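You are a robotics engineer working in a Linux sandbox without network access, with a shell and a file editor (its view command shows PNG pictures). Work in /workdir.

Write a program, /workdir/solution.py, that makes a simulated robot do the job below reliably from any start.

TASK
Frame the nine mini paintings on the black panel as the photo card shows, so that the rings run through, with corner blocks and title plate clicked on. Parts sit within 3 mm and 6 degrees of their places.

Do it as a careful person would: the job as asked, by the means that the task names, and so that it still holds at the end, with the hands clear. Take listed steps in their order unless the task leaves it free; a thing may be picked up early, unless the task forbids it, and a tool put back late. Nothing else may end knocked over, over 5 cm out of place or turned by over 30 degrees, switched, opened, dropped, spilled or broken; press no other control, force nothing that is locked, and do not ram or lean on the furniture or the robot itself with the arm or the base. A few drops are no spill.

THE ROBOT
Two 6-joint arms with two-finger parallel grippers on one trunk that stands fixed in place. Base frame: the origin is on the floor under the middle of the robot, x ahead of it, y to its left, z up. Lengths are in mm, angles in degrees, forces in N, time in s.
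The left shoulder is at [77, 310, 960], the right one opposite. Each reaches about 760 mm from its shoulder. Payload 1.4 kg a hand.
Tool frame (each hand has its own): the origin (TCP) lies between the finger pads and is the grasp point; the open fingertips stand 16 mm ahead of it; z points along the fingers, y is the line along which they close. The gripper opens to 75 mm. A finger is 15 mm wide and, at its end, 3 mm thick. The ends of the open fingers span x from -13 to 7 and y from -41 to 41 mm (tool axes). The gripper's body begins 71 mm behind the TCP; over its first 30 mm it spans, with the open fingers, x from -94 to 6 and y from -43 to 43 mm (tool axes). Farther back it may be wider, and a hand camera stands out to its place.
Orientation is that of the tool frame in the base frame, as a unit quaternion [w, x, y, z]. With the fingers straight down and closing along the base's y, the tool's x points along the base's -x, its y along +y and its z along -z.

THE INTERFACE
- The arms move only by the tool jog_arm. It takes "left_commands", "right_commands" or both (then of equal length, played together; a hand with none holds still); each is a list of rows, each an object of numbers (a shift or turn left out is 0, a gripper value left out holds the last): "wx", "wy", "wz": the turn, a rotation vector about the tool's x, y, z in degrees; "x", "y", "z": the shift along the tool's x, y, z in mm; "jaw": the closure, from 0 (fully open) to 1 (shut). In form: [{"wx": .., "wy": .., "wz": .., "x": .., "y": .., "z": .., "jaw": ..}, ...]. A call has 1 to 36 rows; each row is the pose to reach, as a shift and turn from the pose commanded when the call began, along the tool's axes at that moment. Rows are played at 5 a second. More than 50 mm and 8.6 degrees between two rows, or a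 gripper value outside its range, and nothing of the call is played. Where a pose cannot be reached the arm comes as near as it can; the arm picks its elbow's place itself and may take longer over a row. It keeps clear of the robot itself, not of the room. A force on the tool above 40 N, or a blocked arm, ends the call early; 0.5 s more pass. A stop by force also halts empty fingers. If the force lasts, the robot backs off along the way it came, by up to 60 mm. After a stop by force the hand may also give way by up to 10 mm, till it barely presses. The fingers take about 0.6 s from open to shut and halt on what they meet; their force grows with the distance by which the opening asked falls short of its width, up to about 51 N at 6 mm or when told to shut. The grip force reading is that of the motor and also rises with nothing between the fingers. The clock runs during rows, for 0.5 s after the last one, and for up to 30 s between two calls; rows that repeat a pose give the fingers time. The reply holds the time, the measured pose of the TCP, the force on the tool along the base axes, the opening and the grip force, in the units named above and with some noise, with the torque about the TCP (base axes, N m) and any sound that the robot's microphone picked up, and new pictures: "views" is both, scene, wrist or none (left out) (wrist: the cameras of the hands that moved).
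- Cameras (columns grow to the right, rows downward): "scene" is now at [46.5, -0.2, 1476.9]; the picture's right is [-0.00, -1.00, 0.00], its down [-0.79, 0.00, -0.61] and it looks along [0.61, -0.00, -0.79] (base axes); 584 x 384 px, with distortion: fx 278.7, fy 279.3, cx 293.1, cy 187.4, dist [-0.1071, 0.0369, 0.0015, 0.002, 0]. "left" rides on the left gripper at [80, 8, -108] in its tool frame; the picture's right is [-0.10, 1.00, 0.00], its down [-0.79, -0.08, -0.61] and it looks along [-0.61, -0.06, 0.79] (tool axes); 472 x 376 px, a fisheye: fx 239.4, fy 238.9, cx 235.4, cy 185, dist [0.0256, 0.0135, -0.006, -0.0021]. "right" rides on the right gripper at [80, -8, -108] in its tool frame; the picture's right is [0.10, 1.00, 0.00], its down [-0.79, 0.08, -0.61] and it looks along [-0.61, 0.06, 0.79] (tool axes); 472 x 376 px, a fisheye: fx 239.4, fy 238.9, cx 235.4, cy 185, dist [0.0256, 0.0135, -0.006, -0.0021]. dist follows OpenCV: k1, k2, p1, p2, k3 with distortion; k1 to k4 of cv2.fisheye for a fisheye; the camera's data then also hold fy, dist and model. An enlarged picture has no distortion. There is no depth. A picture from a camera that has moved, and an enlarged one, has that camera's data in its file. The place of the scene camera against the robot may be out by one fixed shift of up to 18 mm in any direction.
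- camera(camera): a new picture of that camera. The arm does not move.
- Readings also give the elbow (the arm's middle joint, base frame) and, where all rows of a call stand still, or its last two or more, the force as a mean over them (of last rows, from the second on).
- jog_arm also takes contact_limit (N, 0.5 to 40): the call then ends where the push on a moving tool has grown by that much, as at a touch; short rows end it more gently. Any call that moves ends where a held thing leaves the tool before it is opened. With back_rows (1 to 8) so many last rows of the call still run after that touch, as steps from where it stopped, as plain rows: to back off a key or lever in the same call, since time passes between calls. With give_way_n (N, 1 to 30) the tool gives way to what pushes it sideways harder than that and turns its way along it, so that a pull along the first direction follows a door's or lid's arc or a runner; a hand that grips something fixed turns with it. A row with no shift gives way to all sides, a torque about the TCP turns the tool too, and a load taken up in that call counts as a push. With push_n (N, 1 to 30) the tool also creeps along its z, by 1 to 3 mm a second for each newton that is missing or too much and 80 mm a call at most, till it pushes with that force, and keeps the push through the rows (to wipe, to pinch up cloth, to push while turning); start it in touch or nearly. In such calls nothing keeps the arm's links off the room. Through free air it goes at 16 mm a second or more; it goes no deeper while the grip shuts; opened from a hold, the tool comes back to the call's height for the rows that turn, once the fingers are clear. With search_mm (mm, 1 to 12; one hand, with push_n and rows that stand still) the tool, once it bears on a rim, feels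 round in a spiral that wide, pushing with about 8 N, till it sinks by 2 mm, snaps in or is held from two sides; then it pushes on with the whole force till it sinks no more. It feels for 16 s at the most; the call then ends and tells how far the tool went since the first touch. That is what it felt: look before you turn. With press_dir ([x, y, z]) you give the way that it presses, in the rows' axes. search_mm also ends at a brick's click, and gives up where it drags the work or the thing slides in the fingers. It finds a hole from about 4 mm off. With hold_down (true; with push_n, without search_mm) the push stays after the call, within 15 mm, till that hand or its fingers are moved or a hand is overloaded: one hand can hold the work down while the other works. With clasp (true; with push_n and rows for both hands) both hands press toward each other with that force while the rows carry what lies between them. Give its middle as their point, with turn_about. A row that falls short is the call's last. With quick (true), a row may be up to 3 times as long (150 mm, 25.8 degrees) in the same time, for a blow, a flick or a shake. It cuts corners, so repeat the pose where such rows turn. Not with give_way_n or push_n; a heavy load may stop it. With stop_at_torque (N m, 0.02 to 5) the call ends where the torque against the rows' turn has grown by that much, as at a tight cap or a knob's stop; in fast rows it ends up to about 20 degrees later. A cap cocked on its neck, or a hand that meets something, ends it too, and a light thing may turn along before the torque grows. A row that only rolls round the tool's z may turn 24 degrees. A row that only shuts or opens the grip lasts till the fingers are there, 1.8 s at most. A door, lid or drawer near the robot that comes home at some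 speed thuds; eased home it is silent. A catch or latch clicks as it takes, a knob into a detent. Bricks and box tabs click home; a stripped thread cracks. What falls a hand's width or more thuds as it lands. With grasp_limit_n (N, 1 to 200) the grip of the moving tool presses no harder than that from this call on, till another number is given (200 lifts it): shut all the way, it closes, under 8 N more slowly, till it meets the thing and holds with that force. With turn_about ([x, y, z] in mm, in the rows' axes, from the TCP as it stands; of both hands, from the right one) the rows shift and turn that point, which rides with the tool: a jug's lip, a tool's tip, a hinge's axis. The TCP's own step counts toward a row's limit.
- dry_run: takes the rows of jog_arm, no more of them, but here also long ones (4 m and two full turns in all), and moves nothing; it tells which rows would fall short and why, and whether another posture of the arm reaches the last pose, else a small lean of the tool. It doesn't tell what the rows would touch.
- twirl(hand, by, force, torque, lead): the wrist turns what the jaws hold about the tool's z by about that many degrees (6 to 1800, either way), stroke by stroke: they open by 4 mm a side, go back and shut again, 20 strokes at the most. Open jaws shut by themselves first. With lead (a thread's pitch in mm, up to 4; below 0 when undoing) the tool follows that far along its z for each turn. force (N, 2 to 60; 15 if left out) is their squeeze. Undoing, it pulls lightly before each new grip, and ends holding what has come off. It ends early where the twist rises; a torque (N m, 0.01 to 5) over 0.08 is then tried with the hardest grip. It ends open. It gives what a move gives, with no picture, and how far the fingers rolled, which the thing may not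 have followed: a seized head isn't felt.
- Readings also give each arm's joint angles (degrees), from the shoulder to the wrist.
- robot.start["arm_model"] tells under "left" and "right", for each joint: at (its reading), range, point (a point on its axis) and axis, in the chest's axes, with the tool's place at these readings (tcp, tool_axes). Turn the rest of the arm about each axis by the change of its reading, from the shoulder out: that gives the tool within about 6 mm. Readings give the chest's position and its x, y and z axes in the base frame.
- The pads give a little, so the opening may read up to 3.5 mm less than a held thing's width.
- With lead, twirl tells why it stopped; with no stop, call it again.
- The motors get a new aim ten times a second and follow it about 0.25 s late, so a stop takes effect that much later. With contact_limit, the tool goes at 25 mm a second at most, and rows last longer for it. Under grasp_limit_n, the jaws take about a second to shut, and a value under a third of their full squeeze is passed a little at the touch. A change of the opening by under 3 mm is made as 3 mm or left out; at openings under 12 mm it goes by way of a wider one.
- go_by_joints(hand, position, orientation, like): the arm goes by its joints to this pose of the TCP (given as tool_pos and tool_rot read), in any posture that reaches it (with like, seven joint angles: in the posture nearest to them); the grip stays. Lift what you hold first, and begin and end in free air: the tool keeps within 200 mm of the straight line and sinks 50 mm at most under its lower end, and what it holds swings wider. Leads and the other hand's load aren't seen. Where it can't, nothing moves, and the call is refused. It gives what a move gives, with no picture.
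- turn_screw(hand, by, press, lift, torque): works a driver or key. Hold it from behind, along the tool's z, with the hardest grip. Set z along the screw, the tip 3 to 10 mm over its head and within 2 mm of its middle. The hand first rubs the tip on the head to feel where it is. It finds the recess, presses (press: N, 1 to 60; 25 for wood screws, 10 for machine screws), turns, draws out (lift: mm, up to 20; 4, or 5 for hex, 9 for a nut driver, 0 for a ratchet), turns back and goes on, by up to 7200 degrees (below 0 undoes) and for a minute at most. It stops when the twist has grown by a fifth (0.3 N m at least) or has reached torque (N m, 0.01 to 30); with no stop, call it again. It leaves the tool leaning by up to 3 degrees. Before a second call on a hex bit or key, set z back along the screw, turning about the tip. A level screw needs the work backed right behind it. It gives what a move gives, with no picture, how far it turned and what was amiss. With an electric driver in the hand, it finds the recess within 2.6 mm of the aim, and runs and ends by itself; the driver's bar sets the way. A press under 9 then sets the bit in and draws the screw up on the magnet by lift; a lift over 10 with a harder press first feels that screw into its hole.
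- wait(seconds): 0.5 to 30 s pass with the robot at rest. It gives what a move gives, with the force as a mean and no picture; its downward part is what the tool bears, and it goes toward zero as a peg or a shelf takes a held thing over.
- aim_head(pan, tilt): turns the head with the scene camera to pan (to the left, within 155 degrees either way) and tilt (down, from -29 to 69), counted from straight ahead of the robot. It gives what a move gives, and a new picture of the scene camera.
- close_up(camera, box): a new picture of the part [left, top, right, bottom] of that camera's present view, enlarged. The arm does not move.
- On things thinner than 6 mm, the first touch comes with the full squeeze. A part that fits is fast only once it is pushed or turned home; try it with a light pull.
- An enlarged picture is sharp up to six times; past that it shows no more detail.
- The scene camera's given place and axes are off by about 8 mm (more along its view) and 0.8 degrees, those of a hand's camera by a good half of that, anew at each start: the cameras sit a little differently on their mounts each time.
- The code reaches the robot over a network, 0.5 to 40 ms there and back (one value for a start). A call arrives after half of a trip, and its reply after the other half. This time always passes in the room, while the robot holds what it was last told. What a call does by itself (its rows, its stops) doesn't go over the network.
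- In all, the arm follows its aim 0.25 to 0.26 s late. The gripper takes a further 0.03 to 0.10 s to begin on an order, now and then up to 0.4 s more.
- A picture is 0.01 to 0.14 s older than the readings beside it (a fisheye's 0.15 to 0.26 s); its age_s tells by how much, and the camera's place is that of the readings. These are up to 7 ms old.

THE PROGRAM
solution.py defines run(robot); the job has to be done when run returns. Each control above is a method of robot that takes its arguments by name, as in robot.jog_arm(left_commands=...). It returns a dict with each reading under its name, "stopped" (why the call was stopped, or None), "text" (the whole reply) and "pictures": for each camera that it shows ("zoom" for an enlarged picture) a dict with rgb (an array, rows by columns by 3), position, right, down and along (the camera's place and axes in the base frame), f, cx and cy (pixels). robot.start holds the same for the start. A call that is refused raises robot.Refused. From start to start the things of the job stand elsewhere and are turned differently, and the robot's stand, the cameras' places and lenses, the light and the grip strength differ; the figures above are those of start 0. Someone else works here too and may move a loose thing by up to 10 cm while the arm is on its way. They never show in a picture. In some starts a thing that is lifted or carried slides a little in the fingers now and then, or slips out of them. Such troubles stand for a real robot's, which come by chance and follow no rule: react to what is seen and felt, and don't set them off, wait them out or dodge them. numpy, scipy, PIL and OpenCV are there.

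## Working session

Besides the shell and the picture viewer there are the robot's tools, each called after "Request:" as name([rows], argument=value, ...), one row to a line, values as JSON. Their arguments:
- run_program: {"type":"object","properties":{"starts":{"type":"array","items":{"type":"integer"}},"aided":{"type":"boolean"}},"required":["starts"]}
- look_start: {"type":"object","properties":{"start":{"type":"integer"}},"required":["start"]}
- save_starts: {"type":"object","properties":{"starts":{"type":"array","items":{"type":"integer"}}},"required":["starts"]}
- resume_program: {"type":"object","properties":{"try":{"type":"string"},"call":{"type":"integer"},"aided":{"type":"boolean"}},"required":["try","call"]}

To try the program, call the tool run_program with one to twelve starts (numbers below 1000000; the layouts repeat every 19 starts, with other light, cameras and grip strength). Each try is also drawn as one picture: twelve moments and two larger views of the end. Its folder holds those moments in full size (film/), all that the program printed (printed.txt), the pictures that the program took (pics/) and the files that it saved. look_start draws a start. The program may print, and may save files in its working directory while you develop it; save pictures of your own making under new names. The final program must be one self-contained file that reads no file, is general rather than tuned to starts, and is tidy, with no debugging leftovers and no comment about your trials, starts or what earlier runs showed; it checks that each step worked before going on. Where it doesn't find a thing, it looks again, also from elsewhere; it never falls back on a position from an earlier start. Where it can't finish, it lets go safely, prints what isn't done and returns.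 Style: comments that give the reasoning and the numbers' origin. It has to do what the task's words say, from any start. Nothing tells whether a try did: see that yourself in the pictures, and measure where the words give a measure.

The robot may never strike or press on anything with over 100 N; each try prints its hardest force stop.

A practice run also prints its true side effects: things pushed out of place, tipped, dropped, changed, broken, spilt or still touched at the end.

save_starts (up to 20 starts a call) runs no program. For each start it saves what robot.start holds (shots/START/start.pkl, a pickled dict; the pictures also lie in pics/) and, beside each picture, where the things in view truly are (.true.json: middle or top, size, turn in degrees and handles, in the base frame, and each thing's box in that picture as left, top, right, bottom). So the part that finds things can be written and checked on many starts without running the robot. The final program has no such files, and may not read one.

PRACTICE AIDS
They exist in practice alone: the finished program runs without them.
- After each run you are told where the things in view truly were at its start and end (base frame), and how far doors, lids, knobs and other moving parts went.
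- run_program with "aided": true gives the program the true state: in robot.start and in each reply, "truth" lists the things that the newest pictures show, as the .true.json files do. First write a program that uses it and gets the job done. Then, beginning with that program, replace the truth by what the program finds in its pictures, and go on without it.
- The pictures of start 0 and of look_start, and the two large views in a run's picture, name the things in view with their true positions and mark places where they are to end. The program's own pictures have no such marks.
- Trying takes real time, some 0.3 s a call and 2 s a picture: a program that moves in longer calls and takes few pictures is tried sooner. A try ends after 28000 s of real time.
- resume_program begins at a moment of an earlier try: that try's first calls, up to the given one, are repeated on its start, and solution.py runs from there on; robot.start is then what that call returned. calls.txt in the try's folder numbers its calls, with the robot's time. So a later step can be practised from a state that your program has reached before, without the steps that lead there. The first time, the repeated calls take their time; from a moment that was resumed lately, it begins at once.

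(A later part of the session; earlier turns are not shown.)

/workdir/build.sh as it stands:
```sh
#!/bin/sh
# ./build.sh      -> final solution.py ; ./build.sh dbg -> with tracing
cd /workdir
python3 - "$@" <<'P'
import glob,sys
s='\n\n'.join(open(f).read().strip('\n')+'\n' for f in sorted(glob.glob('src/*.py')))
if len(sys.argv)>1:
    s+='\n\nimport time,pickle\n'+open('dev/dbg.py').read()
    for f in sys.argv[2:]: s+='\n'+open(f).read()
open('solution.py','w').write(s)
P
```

```bash
cd /workdir && cat src/10_geometry.py src/15_models.py
```

```text
import contextlib
import functools
import itertools
import math

import cv2
import numpy as np
from scipy.optimize import linear_sum_assignment, linprog
from scipy.spatial.transform import Rotation

# ----------------------------------------------------------------------------
# Rigid motions. Poses are 4 x 4 matrices, lengths mm, angles degrees.
# ----------------------------------------------------------------------------

X_AXIS, Y_AXIS, Z_AXIS = np.eye(3)


def pose(rotation=None, position=(0, 0, 0)):
    result = np.eye(4)
    if rotation is not None:
        result[:3, :3] = rotation
    result[:3, 3] = position
    return result


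def inverse(frame):
    back = frame[:3, :3].T
    return pose(back, -back @ frame[:3, 3])


def rotation(vector):
    return cv2.Rodrigues(np.radians(np.asarray(vector, float)))[0]


def rotation_vector(matrix):
    return np.degrees(Rotation.from_matrix(matrix[:3, :3]).as_rotvec())


def shift(x=0.0, y=0.0, z=0.0):
    return pose(None, (x, y, z))


def turn(x=0.0, y=0.0, z=0.0):
    return pose(rotation((x, y, z)))


def turn_about(vector, pivot):
    matrix = rotation(vector)
    return pose(matrix, pivot - matrix @ pivot)


def transform(frame, points):
    """Points in a frame's axes as points outside it; a stack of frames gives a stack of results."""
    if frame.ndim > 2:
        return points @ np.swapaxes(frame[..., :3, :3], -1, -2) + frame[..., None, :3, 3]
    return np.asarray(points, float) @ frame[:3, :3].T + frame[:3, 3]


def length(vector):
    return float(np.linalg.norm(vector))


def unit(vectors):
    return vectors / np.maximum(np.linalg.norm(vectors, axis=-1, keepdims=True), 1e-9)


def angle_between(a, b):
    return math.degrees(math.acos(np.clip(unit(a) @ unit(b), -1, 1)))


def turn_onto(a, b):
    """Rotation vector of the shortest turn from direction a to direction b."""
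    return unit(np.cross(a, b)) * angle_between(a, b)


def apart(a, b):
    """Distance and angle between two poses."""
    cosine = (np.trace(a[:3, :3].T @ b[:3, :3]) - 1) / 2
    return length(a[:3, 3] - b[:3, 3]), math.degrees(math.acos(np.clip(cosine, -1, 1)))


def blend(a, b, share):
    vector = rotation_vector(a[:3, :3].T @ b[:3, :3])
    return pose(a[:3, :3] @ rotation(share * vector), a[:3, 3] + share * (b[:3, 3] - a[:3, 3]))


def heading(direction):
    return math.degrees(math.atan2(direction[1], direction[0]))


# ----------------------------------------------------------------------------
# Shapes: unions of convex solids. One model serves to find a thing's edges in
# a picture, to tell what hides what, and to keep the hands clear of things.
# ----------------------------------------------------------------------------

def rectangle(x, y, z, centre=(0, 0)):
    return np.array([[centre[0] + sx * x / 2, centre[1] + sy * y / 2, z]
                     for sx, sy in ((-1, -1), (1, -1), (1, 1), (-1, 1))])


def circle(diameter, z, centre=(0, 0), corners=12):
    angles = np.arange(corners) * 2 * np.pi / corners
    # The polygon is drawn to the circle's area, so that it is not seen smaller.
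    radius = diameter / 2 / math.sqrt(np.sinc(2 / corners))
    return np.column_stack([centre[0] + radius * np.cos(angles),
                            centre[1] + radius * np.sin(angles), np.full(corners, z)])


class Solid:
    """A convex solid through a stack of like polygons, grown by `rounding`.

    `weight` and `creases` tell how much its outline and its inner edges count in
    a fit; `seams` names the polygons where it only joins another solid.
    """

    def __init__(self, rings, rounding=0.0, creases=0.5, weight=1.0, seams=()):
        self.rings, self.seams, self.corners = rings, seams, np.vstack(rings)
        self.rounding, self.creases, self.weight = rounding, creases, weight
        n, top = len(rings[0]), len(rings) - 1
        faces = [list(range(n)), list(range(top * n, top * n + n))]
        faces += [[k * n + i, k * n + (i + 1) % n, (k + 1) * n + (i + 1) % n, (k + 1) * n + i]
                  for k in range(top) for i in range(n)]
        self.middle = self.corners.mean(axis=0)
        self.radius = np.linalg.norm(self.corners - self.middle, axis=1).max() + rounding
        planes, sides = [], {}
        for index, face in enumerate(faces):
            points = self.corners[face]
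            normal = unit(np.cross(points, np.roll(points, -1, axis=0)).sum(axis=0))
            if normal @ (points[0] - self.middle) < 0:
                normal = -normal
            planes.append([*normal, (points @ normal).max() + rounding])
            for a, b in zip(face, face[1:] + face[:1]):
                sides.setdefault((min(a, b), max(a, b)), []).append(index)
        self.planes = np.array(planes)
        self.edges = np.array([[*ends, *both] for ends, both in sides.items()
                               if ends[0] // n != ends[1] // n or ends[0] // n not in seams])
        self.centres = np.array([self.corners[face].mean(axis=0) for face in faces])

    def breadths(self):
        """How far the two faces at each edge reach from it."""
        starts, ends = self.corners[self.edges[:, 0]], self.corners[self.edges[:, 1]]
        offsets = self.centres[self.edges[:, 2:]] - starts[:, None]
        return 2 * np.linalg.norm(np.cross(offsets, unit(ends - starts)[:, None]), axis=2)

    def distance(self, points):
        """Lower bound of the distance to the solid; below zero inside it."""
        return (points @ self.planes[:, :3].T - self.planes[:, 3]).max(axis=1)

    def crossed(self, eye, points, margin):
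        """Which lines of sight from the eye to the points run through the solid."""
        ahead = (points - eye) @ self.planes[:, :3].T
        room = self.planes[:, 3] + margin - self.planes[:, :3] @ eye
        share = room / np.where(np.abs(ahead) < 1e-9, 1e-9, ahead)
        enter = np.where(ahead <= -1e-9, share, 0).max(axis=1)
        leave = np.where(ahead > -1e-9, share, 1).min(axis=1)
        return enter < leave

    def moved(self, frame, weight):
        return Solid([transform(frame, ring) for ring in self.rings], self.rounding, self.creases, weight, self.seams)

    def hull(self):
        """Corners of the solid with its rounding."""
        return self.corners + self.rounding * np.sign(self.corners - self.middle)


def block(x, y, bottom, top, centre=(0, 0), rounding=0.0, **style):
    x, y = x - 2 * rounding, y - 2 * rounding
    return Solid([rectangle(x, y, bottom + rounding, centre), rectangle(x, y, top - rounding, centre)],
                 rounding, **style)


class Shape:
    """Solids that belong together.

    `lengthwise` is the weight of the edges along x: lowered, a long thing's ends still
    count. The edges of a `yellow` thing count only where yellow ends; those of a `plain`
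    one show no better than creases where its own colour is behind them.
    """

    def __init__(self, *solids, lengthwise=1.0, yellow=False, plain=False):
        self.solids, self.yellow, self.plain = solids, yellow, plain
        self.corners = np.vstack([s.hull() for s in solids])
        self.middles = np.array([s.middle for s in solids])
        self.radii = np.array([s.radius for s in solids])
        self.ends = np.vstack([s.corners[s.edges[:, :2]] for s in solids])
        self.sides = np.vstack([s.planes[s.edges[:, 2:]] for s in solids])
        self.breadths = np.vstack([s.breadths() for s in solids])
        self.owners = np.repeat(np.arange(len(solids)), [len(s.edges) for s in solids])
        self.style = np.array([[s.rounding, s.creases, s.weight] for s in solids])[self.owners]
        self.style[np.abs(unit(self.ends[:, 1] - self.ends[:, 0])[:, 0]) > 0.9, 2] *= lengthwise

    def distance(self, points, beyond=30.0):
        """Distance of each point to the shape, cut off at `beyond`."""
        result = np.full(len(points), beyond)
        low, high = points.min(axis=0), points.max(axis=0)
        gaps = np.linalg.norm(self.middles - np.clip(self.middles, low, high), axis=1) - self.radii
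        for index in np.flatnonzero(gaps < beyond):
            result = np.minimum(result, self.solids[index].distance(points))
        return result

    def hides(self, eye, points, margin, owners=None):
        """Which points the shape hides from the eye. No solid hides the points that it owns."""
        result = np.zeros(len(points), bool)
        rays, offsets = unit(points - eye), self.middles - eye
        miss = (offsets ** 2).sum(axis=1) - np.maximum(rays @ offsets.T, 0) ** 2
        near = miss < (self.radii + 2 * abs(margin)) ** 2
        if owners is not None:
            near[np.arange(len(points)), owners] = False
        for index in np.flatnonzero(near.any(axis=0)):
            some = np.flatnonzero(near[:, index])
            result[some] |= self.solids[index].crossed(eye, points[some], margin)
        return result

    def skin(self, spacing):
        """Points along all edges."""
        points = []
        for solid in self.solids:
            for a, b in solid.hull()[solid.edges[:, :2]]:
                points.append(np.linspace(a, b, math.ceil(length(b - a) / spacing) + 1))
        return np.unique(np.vstack(points).round(3), axis=0)

    def edges_seen(self, eye, spacing):
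        """Points on the edges that face the eye, `spacing` radians apart.

        Gives the points, the edges' directions, their weights, whether they
        belong to a solid's outline, and the direction out of that solid.
        """
        middles = self.ends.mean(axis=1)
        sight = unit(eye - middles)
        facing = np.einsum('ijk,ik->ij', self.sides[:, :, :3], sight)
        outline = (facing > 0).sum(axis=1) == 1
        # A crease is only told from the outline while both of its faces are some way from
        # edge-on or look a few pixels wide, and only shows where they meet at a good angle.
        ranges = np.linalg.norm(eye - middles, axis=1)
        wide = (facing > 0.12) | (facing * self.breadths > 0.5 * spacing * ranges[:, None])
        bend = (self.sides[:, 0, :3] * self.sides[:, 1, :3]).sum(axis=1)
        crease = wide.all(axis=1) & (bend < 0.9) & (self.style[:, 1] > 0)
        keep = np.flatnonzero((outline | crease) & (self.style[:, 2] > 0))
        spans = self.ends[keep, 1] - self.ends[keep, 0]
        seen = np.linalg.norm(np.cross(spans, sight[keep]), axis=1) / ranges[keep]
        counts = np.clip(np.round(seen / spacing), seen > spacing / 5, 80).astype(int)
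        which = np.repeat(np.arange(len(keep)), counts)
        shares = (np.arange(len(which)) - np.repeat(np.cumsum(counts) - counts, counts) + 0.5) / counts[which]
        edge = keep[which]
        points = self.ends[edge, 0] + shares[:, None] * spans[which]
        along = unit(spans[which])
        between = unit(self.sides[edge, :, :3].sum(axis=1))
        across = unit(np.cross(along, eye - points))
        across *= np.sign((across * between).sum(axis=1, keepdims=True) + 1e-9)
        rim = outline[edge]
        points += self.style[edge, :1] * np.where(rim[:, None], across, between)
        if self.plain:
            rim = rim & ~self.hides(eye, points + 0.3 * across + 100 * unit(points - eye), 0.0, self.owners[edge])
        weights = self.style[edge, 2] * np.where(rim, 1, self.style[edge, 1])
        free = np.ones(len(points), bool)
        if len(self.solids) > 1:
            free = ~self.hides(eye, points + 0.3 * across + 0.6 * unit(eye - points), 0.0, self.owners[edge])
        return points[free], along[free], weights[free], rim[free], across[free]


# ----------------------------------------------------------------------------
# The kit's dimensions, measured on close-ups. A part's origin is the middle of
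# its underside; the panel's is on its face under the middle pad, with x to the
# right and y to the top of the picture as the card shows it.
# ----------------------------------------------------------------------------

PANEL_THICKNESS = 11.6
BOARD_THICKNESS = 9.0
PITCH = 64.0            # between the pads
PLINTH_TOP = 7.5        # a painting rests here
BOSS_TOP = 16.4
FRAME_LINE = 111.0      # from the middle to the rails and corner blocks
RAIL_PEGS = 60.0
PEG_TOP = 11.6
PLATE_LINE = -145.0
PLATE_PEGS = 25.0
PLATE_PEG_TOP = 7.0
CELLS = [(column, row) for row in (1, 0, -1) for column in (-1, 0, 1)]


def peg(centre, diameter, top):
    return Solid([circle(diameter, 0, centre), circle(diameter, top - 1.2, centre),
                  circle(diameter - 2.4, top, centre)], creases=0)


def panel_shape():
    solids = [block(256, 288, -PANEL_THICKNESS, 0, (0, -16), rounding=0.8)]
    for cell in CELLS:
        centre = np.array(cell) * PITCH
        solids.append(block(41.4, 41.4, 0, PLINTH_TOP, centre))
        solids.append(Solid([rectangle(32.8, 32.8, PLINTH_TOP, centre), rectangle(32.8, 32.8, 14, centre),
                             rectangle(29, 29, BOSS_TOP, centre)], creases=0.3))
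    for a, b in itertools.product((-1, 1), repeat=2):
        for x, y in ((FRAME_LINE, FRAME_LINE), (RAIL_PEGS, FRAME_LINE), (FRAME_LINE, RAIL_PEGS)):
            solids.append(peg((a * x, b * y), 7.5, PEG_TOP))
    solids += [peg((a * PLATE_PEGS, PLATE_LINE), 5.5, PLATE_PEG_TOP) for a in (-1, 1)]
    return Shape(*solids)


PANEL = panel_shape()
BOARD = Shape(block(260, 300, 0, BOARD_THICKNESS))


class Kind:
    """A kind of part.

    `same` is the turn about its upright axis after which it fits its seat again;
    `entry` how high the boss or peg stands over that seat. `lyings` are the other
    ways in which it can lie; `drops` the ways to let go of it and how it then lies.
    """

    def __init__(self, name, shape, seats, same, entry, squeeze, clicks=False, lyings=(), drops=()):
        self.name, self.shape, self.seats, self.same = name, shape, seats, same
        self.entry, self.squeeze, self.clicks = entry, squeeze, clicks
        self.size = np.ptp(shape.corners, axis=0)
        self.middle = np.array([0, 0, self.size[2] / 2])
        self.skin = shape.skin(4.0)
        self.lyings = [turn(x=angle) for angle in (0, *lyings)]
        self.drops = [(turn(x=held), turn(x=rest)) for held, rest in ((0, 0), *drops)]


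PAINTING = Kind('painting', Shape(block(50, 50, 0, 16, rounding=1.5, creases=0.4)),
                [shift(PITCH * column, PITCH * row, PLINTH_TOP) for column, row in CELLS],
                same=360, entry=BOSS_TOP - PLINTH_TOP, squeeze=25)
# A rail, 20 wide and 26 high, falls back on its foot from a lean of under atan(20 / 26) = 38 degrees.
RAIL = Kind('rail', Shape(block(195, 20, 0, 26, rounding=0.8), lengthwise=0.3),
            [turn(z=90 * k) @ shift(y=FRAME_LINE) for k in range(4)],
            same=180, entry=PEG_TOP, squeeze=40, lyings=[90], drops=[(29, 0), (90, 90), (130, 90)])
# On its side a corner block rests on the edges of its cap and of its stem, 8 degrees off level.
CORNER = Kind('corner block', Shape(block(26, 26, 0, 27, seams=(1,)),
                                    block(34, 34, 26.5, 35, rounding=2.0, creases=0.2), plain=True),
              [turn(z=90 * k) @ shift(FRAME_LINE, FRAME_LINE) for k in range(4)],
              same=90, entry=PEG_TOP, squeeze=30, clicks=True, lyings=[82, 180], drops=[(82, 82)])
# The title plate is a slab of brass on a dark base. Its label and its gleams make edges 2 mm
# inside its outline, so only that outline counts. The outermost 0.3 mm of its round rim look dark.
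PLATE = Kind('title plate',
             Shape(block(80, 22, 0, 7.5, weight=0), block(79.4, 21.4, 7.5, 11.8, rounding=0.4, creases=0),
                   lengthwise=0.6, yellow=True),
             [shift(y=PLATE_LINE)], same=360, entry=PLATE_PEG_TOP, squeeze=30, clicks=True)
KINDS = (PAINTING, PLATE, CORNER, RAIL)

HOLES = Shape(*(Solid([circle(9, z, (x, 0)) for z in (-0.1, 0.1)], creases=0) for x in (-RAIL_PEGS, RAIL_PEGS)))
# The points of a part that have to meet the pegs or the boss.
ENTRIES = {PAINTING: rectangle(33, 33, 0), RAIL: np.outer((-RAIL_PEGS, RAIL_PEGS), X_AXIS),
           CORNER: rectangle(20, 20, 0), PLATE: np.outer((-PLATE_PEGS, PLATE_PEGS), X_AXIS)}


class Part:
    """One part, and what is known of it."""

    def __init__(self, kind, frame, cell=None):
        self.kind, self.shape, self.pose = kind, kind.shape, frame
        self.cell = cell        # a painting's place on the card
        self.grip = None        # the arm and the grasp, while it is held
        self.seat = None        # the seat that it is on
        self.home = False       # a hand's camera has seen it sit right there
        self.clicked = False
        self.presses = 0        # how often it has been pressed for a click
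        self.looks = 0          # how often a hand has looked at it on its seat
        self.unseen = False     # only a hand's camera has been able to find it

    def middle(self):
        return transform(self.pose, self.kind.middle)

    def __str__(self):
        return self.kind.name if self.cell is None else f'{self.kind.name} {self.cell + 1}'


# ----------------------------------------------------------------------------
# The gripper in its tool frame, from its data sheet and from pictures of it.
# ----------------------------------------------------------------------------

FULL_OPENING = 75.0
FINGER_TIP = 16.0
FINGER_FRONT = 5.5      # the fingers' straight edge, which faces the camera
# Sections of a finger: z, its back edge in x, its thickness.
FINGER = [(-66, -100, 34), (-44, -54, 21), (-28, -37, 14.1), (-12.2, -28, 7.5), (FINGER_TIP, -7.5, 2.9)]


def slab(x0, x1, y0, y1, z):
    return rectangle(x1 - x0, abs(y1 - y0), z, ((x0 + x1) / 2, (y0 + y1) / 2))


def finger_solids(opening):
    solids = []
    for side in (-1, 1):
        rings = [slab(back, FINGER_FRONT, side * opening / 2, side * (opening / 2 + thick), z)
                 for z, back, thick in FINGER]
        solids += [Solid(rings[0:2], weight=0), Solid(rings[1:3], weight=0),
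                   Solid(rings[2:4], creases=0, seams=(0, 1)), Solid(rings[3:5], creases=0, seams=(0,))]
    return solids


def gripper_shape(opening):
    """The fingers and the carriage behind them: what a hand's camera sees of it."""
    return Shape(*finger_solids(opening), block(114, max(opening + 76, 100), -104, -66, (-45, 0), weight=0))


def gripper_points(opening):
    """Points on the gripper, its camera and the wrist, dense at the fingertips."""
    heights, backs, thicks = np.array(FINGER).T
    points = []
    for z in (16, 12, 8, 3, -3, -10, -18, -28, -40, -53, -66):
        back, thick = np.interp(z, heights, backs), np.interp(z, heights, thicks) + 1
        for x in np.linspace(back, FINGER_FRONT + 1, 4 if z > 0 else 6):
            points += [(x, side * (opening / 2 + y), z) for side in (-1, 1) for y in (0, thick)]
    half = max(opening / 2 + 38, 46)
    points += itertools.product(np.linspace(-102, 10, 6), np.linspace(-half, half, 7), (-68, -100))
    for z, radius in ((-135, 32), (-170, 34), (-205, 45), (-245, 45)):
        points += list(circle(2 * radius, z, (-44.5, 0), 8))
    # The camera is a 28 mm cube behind its lens, leaning by 38 degrees, on a stalk.
    cube = np.array(list(itertools.product((-14, 0, 14), (-22, 0, 22), (-14, 14))))
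    points += list(transform(shift(90, 0, -122) @ turn(y=-38), cube))
    points += [(x, 0, -122) for x in (10, 35, 60)]
    return np.array(points, float)
```

```bash
cd /workdir && ./build.sh dbg && cat dev/dbg.py && (time python3 dev/replay2.py 025_start54 2>&1 | tail -15)
```

```text
"""debug wrapper: traces and overlays; solution.py = exec of src + this"""
import os,traceback
np.set_printoptions(suppress=True,linewidth=250,precision=1)
_LOG=[]; _OUT=open('trace.txt','w'); _N=[0]; _T0=time.time()
STD=('clock','left_','right_','left j','right j','chest','head pan')
def _say(*a): print('%4d %5.0f'%(len(_LOG),_CLK[0]),*a,file=_OUT,flush=True)
_CLK=[0]
def _draw(view,items,others=()):
    im=np.ascontiguousarray(view.image[:,:,::-1].astype(np.uint8))
    for shape,frame in items:
        e=Edges(view,shape,frame,[o for o in others if o[1] is not frame],spacing=7)
        for p,r in zip(e.pixels,e.rim):
            cv2.circle(im,tuple(int(v) for v in np.round(p*16)),14,(0,255,0) if r else (255,0,255),-1,cv2.LINE_AA,4)
    return im
class Rec:
    def __init__(s,robot): s._r=robot; s.start=robot.start; s.Refused=robot.Refused
    def __getattr__(s,n):
        def f(**k):
            r=getattr(s._r,n)(**k); _CLK[0]=r.get('clock',_CLK[0])
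            _LOG.append(dict(name=n,args=k,reply={a:b for a,b in r.items() if a!='pictures'}))
            for p in r.get('pictures',{}).values(): p['call']=len(_LOG)
            if n in('jog_arm','wait'):
                ex=[l[:200] for l in r['text'].split('\n') if l and not l.startswith(STD)]
                if ex: _say('   !',ex)
            return r
        return f
_FITS=[]; _refine=refine
def refine(shape,frame,view,spread,others=(),*a,**k):
    f=_refine(shape,frame,view,spread,others,*a,**k); _FITS.append((f,shape,view,others)); return f
_vinit=View.__init__
def _vi(s,picture,*a,**k): _vinit(s,picture,*a,**k); s.picture=picture
View.__init__=_vi
_CASES=[]
def _wrap(cls,name,before=None,after=None):
    old=getattr(cls,name)
    def f(s,*a,**k):
        c=before(s,*a,**k) if before else None
        r=None
        try: r=old(s,*a,**k); return r
        finally:
            if after: after(s,c,r,*a,**k)
    setattr(cls,name,f)
def _best(tag,near=None):
    if not _FITS: return ''
    f,shape,view,others=max(_FITS,key=lambda x:x[0].support) if near is None else min(_FITS,key=lambda x:sum(apart(x[0].pose,near)))
    os.makedirs('ov',exist_ok=True)
    cv2.imwrite('ov/%04d_%s.jpg'%(view.picture.get('call',0),tag),_draw(view,[(shape,f.pose)],others))
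    _CASES.append(dict(tag=tag,call=view.picture.get('call',0),pic={k:(cv2.imencode('.png',v)[1] if k=='rgb' else v) for k,v in view.picture.items()},camera=view.camera,pose=f.pose,support=f.support,screens=view.screens if False else None,opening=_LOG and {h:[e for e in _LOG if 'left_grip_width' in e['reply']][-1]['reply'][h+'_grip_width'] for h in('left','right')}))
    return 's%.2f n%d/%d'%(f.support,f.count,len(_FITS))
def _clr(*a,**k): _FITS.clear()
def _tag(shape): return next((k.name[:4] for k in KINDS if k.shape is shape),'panel')
def _b_loc(s,view,shape,frames,*a): _FITS.clear(); return None,s.arm.tool(),frames[0][0]
_SEEN=[]
def _a_loc(s,c,r,view,shape,frames,*a):
    if r is not None: _SEEN.append(dict(call=len(_LOG),arm=s.arm.name,tag=_tag(shape),reading=s.arm.reading,tool=s.arm.tool(),before=c[1],thing=r,mount=s.arm.mount,load=bool(s.arm.load)))
    _say('  loc',_tag(shape),_best(_tag(shape)),'NONE' if r is None else 'arm %s thing %s'%(twist_between(c[1],s.arm.tool()),twist_between(c[2],r)))
_wrap(Hand,'locate',_b_loc,_a_loc)
def _b_ld(s,p,**k): _FITS.clear(); return s.arm.hold
_wrap(Hand,'find_load',_b_ld,lambda s,c,r,p,**k:_say('  load',_best('hold'+_tag(s.arm.load.shape),s.arm.hold),twist_between(c,s.arm.hold),'w',s.arm.opening))
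_wrap(Hand,'look_at_seat',None,lambda s,c,r,g:r is not None and _say('   seat',twist_between(np.eye(4),inverse(s.bench.panel@g)@s.arm.tool()@s.arm.hold),'zmax %.1f'%r[:,2].max()))
def _a_sits(s,c,r,p):
    _FITS[:]=[f for f in _FITS if f[1] is p.shape]
    _say('  SITS',p,r,_best('insp'+_tag(p.shape)),*['%.2f%s'%(f[0].support,twist_between(p.pose,f[0].pose)) for f in _FITS[:3]])
_wrap(Hand,'sits',None,_a_sits)
_wrap(Hand,'press',None,lambda s,c,r,p:_say('  PRESS',p,p.clicked))
_wrap(Hand,'slide_panel',lambda s,st,*a:_say('SLIDE',s.arm.name,s.bench.panel[:3,3],'to',st[:3,3]))
_wrap(Job,'revisit',lambda s,p:_say('REVISIT',p,p.seat))
_wrap(Bench,'identify',None,lambda s,c,r,v,p:r or _say('  identify changed',p))
_wrap(Bench,'holes_show',None,lambda s,c,r,v,p,f:r and r>-.25 and _say('  holes %.2f'%r))
_HOME=[]
def _a_home(s,c,r,sv,p,fit):
    _HOME.append('%s%d:%.2f/%.1f/%.1f%s'%(p.kind.name[:2],p.seat,s.score(sv,p.kind,fit),*apart(fit.pose,p.pose),'' if r else '!!'))
_wrap(Bench,'seems_home',None,_a_home)
_wrap(Bench,'review',None,lambda s,c,r,sv,*a:(_HOME and _say('  home',*_HOME),_HOME.clear()))
_tinit=Trouble.__init__
def _ti(s,*a): _tinit(s,*a); _say('TROUBLE',*a)
Trouble.__init__=_ti
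_wrap(Hand,'lower',None,lambda s,c,r,*a,**k:_say('  lower short',r if r is None else round(r,1),'F',s.arm.force))
_wrap(Hand,'shut',None,lambda s,c,r,w,q:_say('  shut',w,s.arm.opening))
_wrap(Arm,'find_fingers',_clr,lambda s,c,r:_say('mount',s.name,_best('mount'),twist_between(s.mount,inverse(r.pose)@s.mount)))
def _b_step(s,st): _say('STEP',st.part,st.part.pose[:3,3],st.arm.name,'cost %.1f lean %d seat'%(st.cost,st.grasp.lean),st.seat,st.push or st.goal[:3,3],'real %.0f'%(time.time()-_T0))
_wrap(Job,'carry_out',_b_step)
def _a_sv(s,c,r,survey,*a,**k):
    os.makedirs('ov',exist_ok=True); th=s.things(); im=_draw(survey.view,th,th); cv2.imwrite('ov/%04d_survey.jpg'%len(_LOG),im[0:600,60:1620] if im.shape[1]>1500 else im); _FITS.clear()
    _say('survey',len(s.parts),'new',[str(p) for p in r or []] if len(r or [])<6 else len(r),'panel',s.panel[:3,3],round(heading(s.panel[:3,0]),1),'edge',s.edge[:3,3])
_wrap(Bench,'find_parts',None,_a_sv)
_run=run
def run(robot):
    try: _run(Rec(robot))
    except Exception: _say(traceback.format_exc()); raise
    finally:
        pickle.dump(dict(log=_LOG,cases=_CASES,seen=_SEEN),open('log.pkl','wb')); _say('END real %.0f'%(time.time()-_T0))
025_start54 diverged 129 257
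real	0m21.039s
user	0m18.702s
sys	0m0.680s
```

```bash
cd /workdir && cat src/30_arm.py src/55_head.py; ls; ls runs 2>/dev/null | tail -5; cat dev/fin.py
```

```text
# ----------------------------------------------------------------------------
# One arm: its kinematics, where it truly is, and its moves.
# ----------------------------------------------------------------------------

# Link lengths, from robot.start['arm_model'].
SHOULDER_OFFSET, UPPER_ARM, FOREARM, ELBOW_ZERO = 20.0, 264.0, 252.2, 13.8
WRIST_LINK, WRIST_TO_TCP = 74.0, np.array([44.6, 0.0, 166.0])


class Posture:
    """The joint angles that give a tool pose (or many), and how far they are from their limits."""

    def __init__(self, base, tool):
        self.base, self.tool = base, tool
        self.wrist = tool[..., :3, 3] - tool[..., :3, :3] @ WRIST_TO_TCP
        x, y, z = np.moveaxis(self.wrist - base, -1, 0)
        azimuth = np.arctan2(y, x)
        cos, sin = np.cos(azimuth)[..., None], np.sin(azimuth)[..., None]
        # The tool's three axes: their parts outward in the arm's plane, beside it and upward.
        out = cos * tool[..., 0, :3] + sin * tool[..., 1, :3]
        side, up = cos * tool[..., 1, :3] - sin * tool[..., 0, :3], tool[..., 2, :3]
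        pitch = np.arctan2(out[..., 2], up[..., 2]) % (2 * np.pi)
        hinge = np.cos(pitch)[..., None] * out - np.sin(pitch)[..., None] * up
        self.radius = np.hypot(x, y) - SHOULDER_OFFSET - WRIST_LINK * np.sin(pitch)
        self.height = z - WRIST_LINK * np.cos(pitch)
        self.stretch = stretch = np.hypot(self.radius, self.height)
        bend = np.arccos(np.clip((stretch ** 2 - UPPER_ARM ** 2 - FOREARM ** 2) / (2 * UPPER_ARM * FOREARM), -1, 1))
        self.lift = (np.arctan2(self.radius, self.height)
                     - np.arctan2(FOREARM * np.sin(bend), UPPER_ARM + FOREARM * np.cos(bend)))
        self.azimuth, self.pitch, self.yaw, self.roll = np.degrees(
            [azimuth, pitch, np.arcsin(np.clip(side[..., 2], -1, 1)), np.arctan2(-hinge[..., 1], hinge[..., 0])])
        flex = self.pitch - np.degrees(self.lift + bend) - ELBOW_ZERO
        # By dry runs, the trunk is met when the camera or the carriage come back to x = 175,
        # or when the arm swings across it by 70 degrees.
        rear = np.minimum(tool[..., 0, :] @ (90, 0, -122, 1), tool[..., 0, :] @ (-90, 0, -85, 1) - 10)
        # One number for the room left: degrees at a joint, or 2 mm of reach.
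        self.room = np.min([(UPPER_ARM + FOREARM - stretch) / 2, (self.radius - 110) / 2, (rear - 170) / 2,
                            88 - abs(flex), 88 - abs(self.yaw), 118 - abs(self.roll),
                            86 - abs(self.azimuth - math.copysign(14, base[1]))], axis=0)

    def knuckle(self):
        """Where the forearm ends."""
        return self.base + rotation((0, 0, self.azimuth)) @ (SHOULDER_OFFSET + self.radius, 0, self.height)

    def error_map(self):
        """How the tool's true pose (shift, turn) depends on the arm's error terms.

        The terms are: six joint zeros; sag of the shoulder, elbow and two wrist
        joints in proportion to their levers; the base's place; a local rest.
        """
        out, side, _ = rotation((0, 0, self.azimuth)).T
        pitch = math.radians(self.pitch)
        shoulder = self.base + SHOULDER_OFFSET * out
        elbow = shoulder + UPPER_ARM * (math.sin(self.lift) * out + math.cos(self.lift) * Z_AXIS)
        axes = np.array([Z_AXIS, side, side, side, math.cos(pitch) * out - math.sin(pitch) * Z_AXIS, self.tool[:3, 2]])
        pivots = np.array([self.base, shoulder, elbow, self.knuckle(), self.wrist, self.wrist])
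        joints = np.vstack([np.radians(np.cross(axes, self.tool[:3, 3] - pivots)).T, axes.T])
        levers = [self.radius / 400 - 1, (pivots[3] - elbow) @ out / 250 - 1,
                  math.sin(pitch), math.sin(math.radians(self.yaw))]
        return np.hstack([joints, joints[:, 1:5] * levers, np.eye(6)[:, :3], np.eye(6)])


def tool_between(base, first, last, share):
    """A tool pose on the way between two postures, with each wrist joint turning evenly."""
    def mix(a, b):
        return a + share * (b - a)
    knuckle = mix(first.knuckle(), last.knuckle())
    link = rotation((0, 0, heading(knuckle - base)))
    # The straight way is bent outward where it would pass close by the shoulder.
    knuckle += link[:, 0] * max(0, min(first.radius, last.radius, 260) + SHOULDER_OFFSET - (knuckle - base) @ link[:, 0])
    link = link @ rotation((0, mix(first.pitch, last.pitch), 0))
    axes = link @ rotation((-mix(first.yaw, last.yaw), 0, 0)) @ rotation((0, 0, mix(first.roll, last.roll)))
    position = knuckle + WRIST_LINK * link[:, 2] + axes @ WRIST_TO_TCP
    position[2] = max(position[2], mix(first.tool[2, 3], last.tool[2, 3]))
    return pose(axes, position)


def nudged(frame, twist):
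    return pose(rotation(twist[3:]) @ frame[:3, :3], frame[:3, 3] + twist[:3])


def twist_between(start, end):
    return np.r_[end[:3, 3] - start[:3, 3], rotation_vector(end[:3, :3] @ start[:3, :3].T)]


class Arm:
    """Poses given to an arm are true ones; it allows for its own errors."""

    # Spread of the error terms: the readings are said to be some mm and 2 to 6 degrees off.
    LOCAL_SPREAD = np.array([1.5, 1.5, 1.5, 0.4, 0.4, 0.4])
    ERROR_SPREAD = np.r_[1, 1, 1, 2.5, 2.5, 2.5, 0.6, 0.6, 1, 1, 12, 12, 8, LOCAL_SPREAD]

    def __init__(self, robot, name):
        self.robot, self.name = robot, name
        start = robot.start
        points = start['arm_model'][name]['point']
        self.base = np.array([points[0][0], points[0][1], points[1][2]]) + start['chest position']
        self.errors = np.zeros(len(self.ERROR_SPREAD))
        self.doubt = np.diag(self.ERROR_SPREAD ** 2)
        self.failures = []      # tool poses at which a step went wrong
        self.snaps = 0          # clicks heard so far
        self.take(start)
        self.command = self.reading.copy()
        picture = start['pictures'][name]
        self.mount = inverse(self.reading) @ given_pose(picture)
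        self.lens = View(picture, np.eye(4))
        self.load = self.hold = None  # the part in the fingers, and its pose in the tool frame

    def take(self, reply):
        w, x, y, z = reply[self.name + '_tool_rot']
        self.reading = pose(Rotation.from_quat([x, y, z, w]).as_matrix(), reply[self.name + '_tool_pos'])
        self.opening = reply[self.name + '_grip_width']
        self.force = np.array(reply[self.name + '_wrist_force'])
        self.reply = reply
        self.listen(reply)

    def listen(self, reply):
        self.snaps += any(word in str(reply.get('heard')) for word in ('snap', 'click'))

    # Where the tool truly is.

    def error_at(self, reading):
        return Posture(self.base, reading).error_map() @ self.errors

    def tool(self):
        return nudged(self.reading, self.error_at(self.reading))

    def as_read(self, tool):
        reading = tool
        for _ in range(3):
            reading = nudged(tool, -self.error_at(reading))
        return reading

    def spread(self):
        slopes = Posture(self.base, self.reading).error_map()
        return np.sqrt(np.diag(slopes @ self.doubt @ slopes.T))

    def learn(self, tool, covariance):
        """Kalman update of the error terms with a seen tool pose. Gives the weighted surprise."""
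        slopes = Posture(self.base, self.reading).error_map()
        weights = np.linalg.inv(slopes @ self.doubt @ slopes.T + covariance)
        surprise = weights @ (twist_between(self.reading, tool) - slopes @ self.errors)
        self.errors += self.doubt @ slopes.T @ surprise
        self.doubt -= self.doubt @ slopes.T @ weights @ slopes @ self.doubt
        return surprise

    def forget(self, distance, angle):
        """Play in the joints makes the local rest fade with every move."""
        keep = np.ones(len(self.errors))
        keep[-6:] = 0.9 * math.exp(-distance / 120 - angle / 40)
        self.errors *= keep
        self.doubt *= np.outer(keep, keep)
        self.doubt[-6:, -6:] += np.diag((1 - keep[-6:] ** 2) * self.LOCAL_SPREAD ** 2)

    def note_failure(self):
        """Other ways are preferred from now on, and the next look searches 4 mm and 0.8 degrees wider."""
        self.failures.append(self.tool())
        self.doubt += np.diag((self.ERROR_SPREAD / 3) ** 2)

    def points(self, opening=None):
        """Points on the hand and on what it holds."""
        points = gripper_points(self.opening if opening is None else opening)
        return np.vstack([points, transform(self.hold, self.load.kind.skin)]) if self.load else points

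    # Moves.

    def jog(self, commands, opening=None, **options):
        """Plays commanded poses, one a row. Tells whether they ran to their end."""
        before = self.reading
        # A row may step 50 mm and 8.6 degrees at the most, and a call has 36 rows.
        commands = [blend(a, b, (k + 1) / count) for a, b in zip([self.command] + commands, commands)
                    for count in [1 + int(max(np.divide(apart(a, b), (48, 8.3))))] for k in range(count)]
        for first in range(0, len(commands), 36):
            rows = []
            for command in commands[first:first + 36]:
                step = inverse(self.command) @ command
                rows.append(dict(zip(('x', 'y', 'z', 'wx', 'wy', 'wz'),
                                     map(float, [*step[:3, 3], *rotation_vector(step)]))))
                if opening is not None:
                    rows[-1]['jaw'] = float(np.clip(1 - opening / FULL_OPENING, 0, 1))
            self.take(self.robot.jog_arm(**{self.name + '_commands': rows}, **options))
            self.command = command
            if self.reply['stopped'] or 'push_n' in options:
                self.command = self.reading.copy()
                break
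        self.forget(*apart(before, self.reading))
        return not (commands and self.reply['stopped'])

    @staticmethod
    def paced(way, step):
        """Poses along way(share) in rows of `step` mm or 7.5 degrees, easing in and out."""
        shares = np.linspace(0, 1, 21)
        poses = [way(share) for share in shares]
        rows = np.cumsum([0] + [max(d / step, a / 7.5, 1e-6) for d, a in map(apart, poses, poses[1:])])
        count = math.ceil(rows[-1] + (rows[-1] > 1.5))
        marks = np.clip((np.arange(1, count + 1) - 0.5) / (count - 1), 0, 1) if count > 2 \
            else np.arange(1, count + 1) / count
        return [way(np.interp(mark * rows[-1], rows, shares)) for mark in marks]

    def line(self, start, end, step):
        return [] if max(apart(start, end)) < 0.02 else self.paced(lambda share: blend(start, end, share), step)

    def in_reach(self, command):
        posture = Posture(self.base, command)
        excess = max(0.0, posture.stretch - UPPER_ARM - FOREARM + 3)
        return shift(*rotation((0, 0, posture.azimuth))[:, 0] * -excess) @ command

    def route(self, tool, points, level, retreat=0.0):
        """Commands that take the tool up till its points are above the level, across, and down.

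        With `retreat` the crossing is made that much nearer to the shoulder.
        """
        start, end = self.command, self.as_read(tool)
        level -= min(self.error_at(start)[2], self.error_at(end)[2])

        def raised(command):
            return self.in_reach(shift(z=max(0.0, level - transform(command, points)[:, 2].min())) @ command)

        def drawn_in(command):
            posture = Posture(self.base, command)
            back = np.clip(posture.radius - 300, 0, retreat)
            return shift(*rotation((0, 0, posture.azimuth))[:, 0] * -back) @ command

        first, last = (Posture(self.base, drawn_in(raised(command))) for command in (start, end))
        rows = self.line(start, raised(start), 25) + self.line(raised(start), first.tool, 35)
        rows += self.paced(lambda share: raised(tool_between(self.base, first, last, share)), 30 if self.load else 42)
        return rows + self.line(last.tool, raised(end), 35) + self.line(raised(end), end, 20)

    def settle(self):
        """Allows for the gap between where the tool was sent and where it is.

        Friction stops it about 0.6 mm off at random, and making up for all of that
        would overshoot. A gap four times as wide is no chance.
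        """
        self.command = blend(self.command, self.reading, 1 if apart(self.command, self.reading)[0] > 2.5 else 0.4)

    def move(self, tool, step=25, opening=None, **options):
        self.settle()
        return self.jog(self.line(self.command, self.as_read(tool), step), opening, **options)

    def push_down(self, force, rows, **options):
        return self.grip(None, rows, push_n=force, press_dir=[float(-value) for value in self.command[2, :3]], **options)

    def grip(self, opening, rows=1, **options):
        return self.jog([self.command] * rows, opening, **options)

    # Its camera.

    def screens(self, load=False, margin=1.5):
        back = inverse(self.mount)
        result = [(gripper_shape(self.opening), back, margin)]
        if load and self.load:
            result.append((self.load.shape, back @ self.hold, margin))
        return result

    def find_fingers(self):
        """The fingers' fit in the camera's picture, by which it tells where it sits: some way off its given place."""
        picture = self.close_up(np.array(list(itertools.product([0], (-42, 42), (-30, 20)))))
        fingers, view = Shape(*finger_solids(self.opening)), View(picture, self.mount)
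        guesses = [guess for scale in np.arange(0.84, 1.17, 0.04)
                   for guess in slide_guesses(fingers, np.eye(4), view, (), 5, 1, scales=[scale])]
        return max((refine(fingers, guess, view, [5, 5, 5, 0.4, 0.4, 0.4], pivot=self.mount[:3, 3], prior=np.eye(4))
                    for guess in guesses), key=lambda fit: fit.support)

    def close_up(self, points, border=12):
        """An enlarged picture that holds these points of the tool frame, as far as the camera sees them."""
        # A picture is a quarter of a second old, and the soft arm needs as long again to come to rest.
        self.take(self.robot.wait(seconds=0.5))
        pixels = self.lens.project(transform(inverse(self.mount), points))
        box = box_around(pixels, border, self.lens, least=80)
        reply = self.robot.close_up(camera=self.name, box=box)
        self.listen(reply)
        return reply['pictures']['zoom']

    def view(self, picture, load=False):
        return View(picture, self.tool() @ self.mount, self.screens(load))


def box_around(pixels, border, view, least):
    size = np.array([view.width, view.height])
    low, high = np.clip(pixels.min(axis=0) - border, 0, size), np.clip(pixels.max(axis=0) + border, 0, size)
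    half = np.maximum(high - low, least) / 2
    middle = np.clip((low + high) / 2, half, size - half)
    return [int(value) for value in (*(middle - half), *(middle + half))]


# ----------------------------------------------------------------------------
# The head. All places are kept in the frame of its camera, levelled on the panel.
# ----------------------------------------------------------------------------

class Head:
    TILT = 54           # the table's whole depth is then in view, and so is the card
    TABLE_LEVEL = 750   # a first guess at the panel's face, good to 45 mm

    def __init__(self, robot):
        self.robot, self.pan, self.correction = robot, None, np.eye(4)

    def aim(self, pan):
        if pan != self.pan:
            self.pan, self.picture = pan, self.robot.aim_head(pan=pan, tilt=self.TILT)['pictures']['scene']

    def view(self, picture):
        return View(picture, given_pose(picture) @ self.correction)

    def enlarged(self, points, border=0):
        view = self.view(self.picture)
        box = box_around(view.project(points), border, view, least=40)
        return self.robot.close_up(camera='scene', box=box)['pictures']['zoom']

    def survey(self, level, pan=0):
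        """The table in six enlarged tiles, which show three times as much detail as the plain picture."""
        self.aim(pan)
        camera = self.view(self.picture).camera
        tiles = [self.enlarged(transform(camera, 500 * (rectangle(0.72, 0.46, 1, (x, y)))))
                 for y in (-0.1, 0.32) for x in (-0.66, 0, 0.66)]
        return Survey(self.view(stitched(tiles)), table_grid(level, 8)[25:85, 45:170])

    def read_card(self):
        """The card, found in the plain picture and read from an enlarged one; or None."""
        picture = self.robot.camera(camera='scene')['pictures']['scene']
        lens = np.array([[picture['f'], 0, picture['cx']], [0, picture['f'], picture['cy']], [0, 0, 1]])
        straight = cv2.undistort(picture['rgb'], lens, np.array(picture['dist']))
        rough = Card.find(self.view(dict(picture, rgb=straight, model=None)))
        return rough and (Card.find(self.view(self.enlarged(transform(rough.frame, Card.DRAWING), 10))) or rough)

    def first_look(self):
        """The bench with its parts. If the panel or the card is not seen ahead, the head turns."""
        for pan in (0, 20, -20):
            survey = self.survey(self.TABLE_LEVEL, pan)
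            fit = find_panel(survey, PANEL, self.TABLE_LEVEL, 45)
            if fit.support < 0.5:
                continue
            camera = survey.view.camera
            righting = turn_about(turn_onto(fit.pose[:3, 2], Z_AXIS), camera[:3, 3])
            self.correction = self.correction @ inverse(camera) @ righting @ camera
            survey.view.camera = righting @ camera
            card = self.read_card()
            if card:
                bench = Bench(survey, righting @ fit.pose, card)
                bench.find_parts(survey)
                return bench
        return None
build.sh
dev
exp
pics
runs
shots
solution.py
src
start0
view
031_start53
031_start56
031_start62
031_start64
031_start76
"""fin.py RUNPREFIX: last head survey of each run, cropped to card + panel"""
from lib import *
import os
def pic(run,name):
    p=json.load(open('../runs/%s/pics/%s.json'%(run,name))); p['rgb']=cv2.imread('../runs/%s/pics/%s.png'%(run,name))[:,:,::-1]; return p
def names(run): return sorted((os.path.basename(f)[:-5] for f in glob.glob('../runs/%s/pics/*.json'%run) if 'true' not in f),key=lambda s:int(s.split('_')[0]))
def surveys(run):
    N=names(run); out=[]; cur=[]
    for n in N:
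        p=json.load(open('../runs/%s/pics/%s.json'%(run,n)))
        if 'zoom' in n and p['position'][2]>1400 and 700<p['f']<900:
            cur.append(n)
            if len(cur)==6: out.append(cur); cur=[]
        else: cur=[]
    return out
if __name__=='__main__':
    ims=[];lab=[]
    for d in sorted(sum([glob.glob('../runs/%s*'%a) for a in sys.argv[1:]],[])):
        run=os.path.basename(d); S=surveys(run)
        if not S: continue
        S=[s for s in S if abs(pic(run,s[0])['along'][1])<0.1]
        p=stitched([pic(run,n) for n in S[-1]]); v=View(p,given_pose(p))
        sv=Survey(v,table_grid(750,8)[25:85,45:170]); g=cv2.blur(np.float32(sv.evidence[PAINTING]),(150,120)); g[:int(g.shape[0]*.45)]=0; g[:,:450]=0; g[:,1200:]=0
        y,x=np.unravel_index(g.argmax(),g.shape); x=int(np.clip(x,200,g.shape[1]-200))
        im=p['rgb'][:,:,::-1]; ims.append(np.ascontiguousarray(im[0:min(im.shape[0],600),x-190:x+190])); lab.append(run[4:]+' '+open(d+'/printed.txt').read().strip().split('\n')[-1][:14])
    sheet(ims,'../view/fin.jpg',4,None,lab)
```

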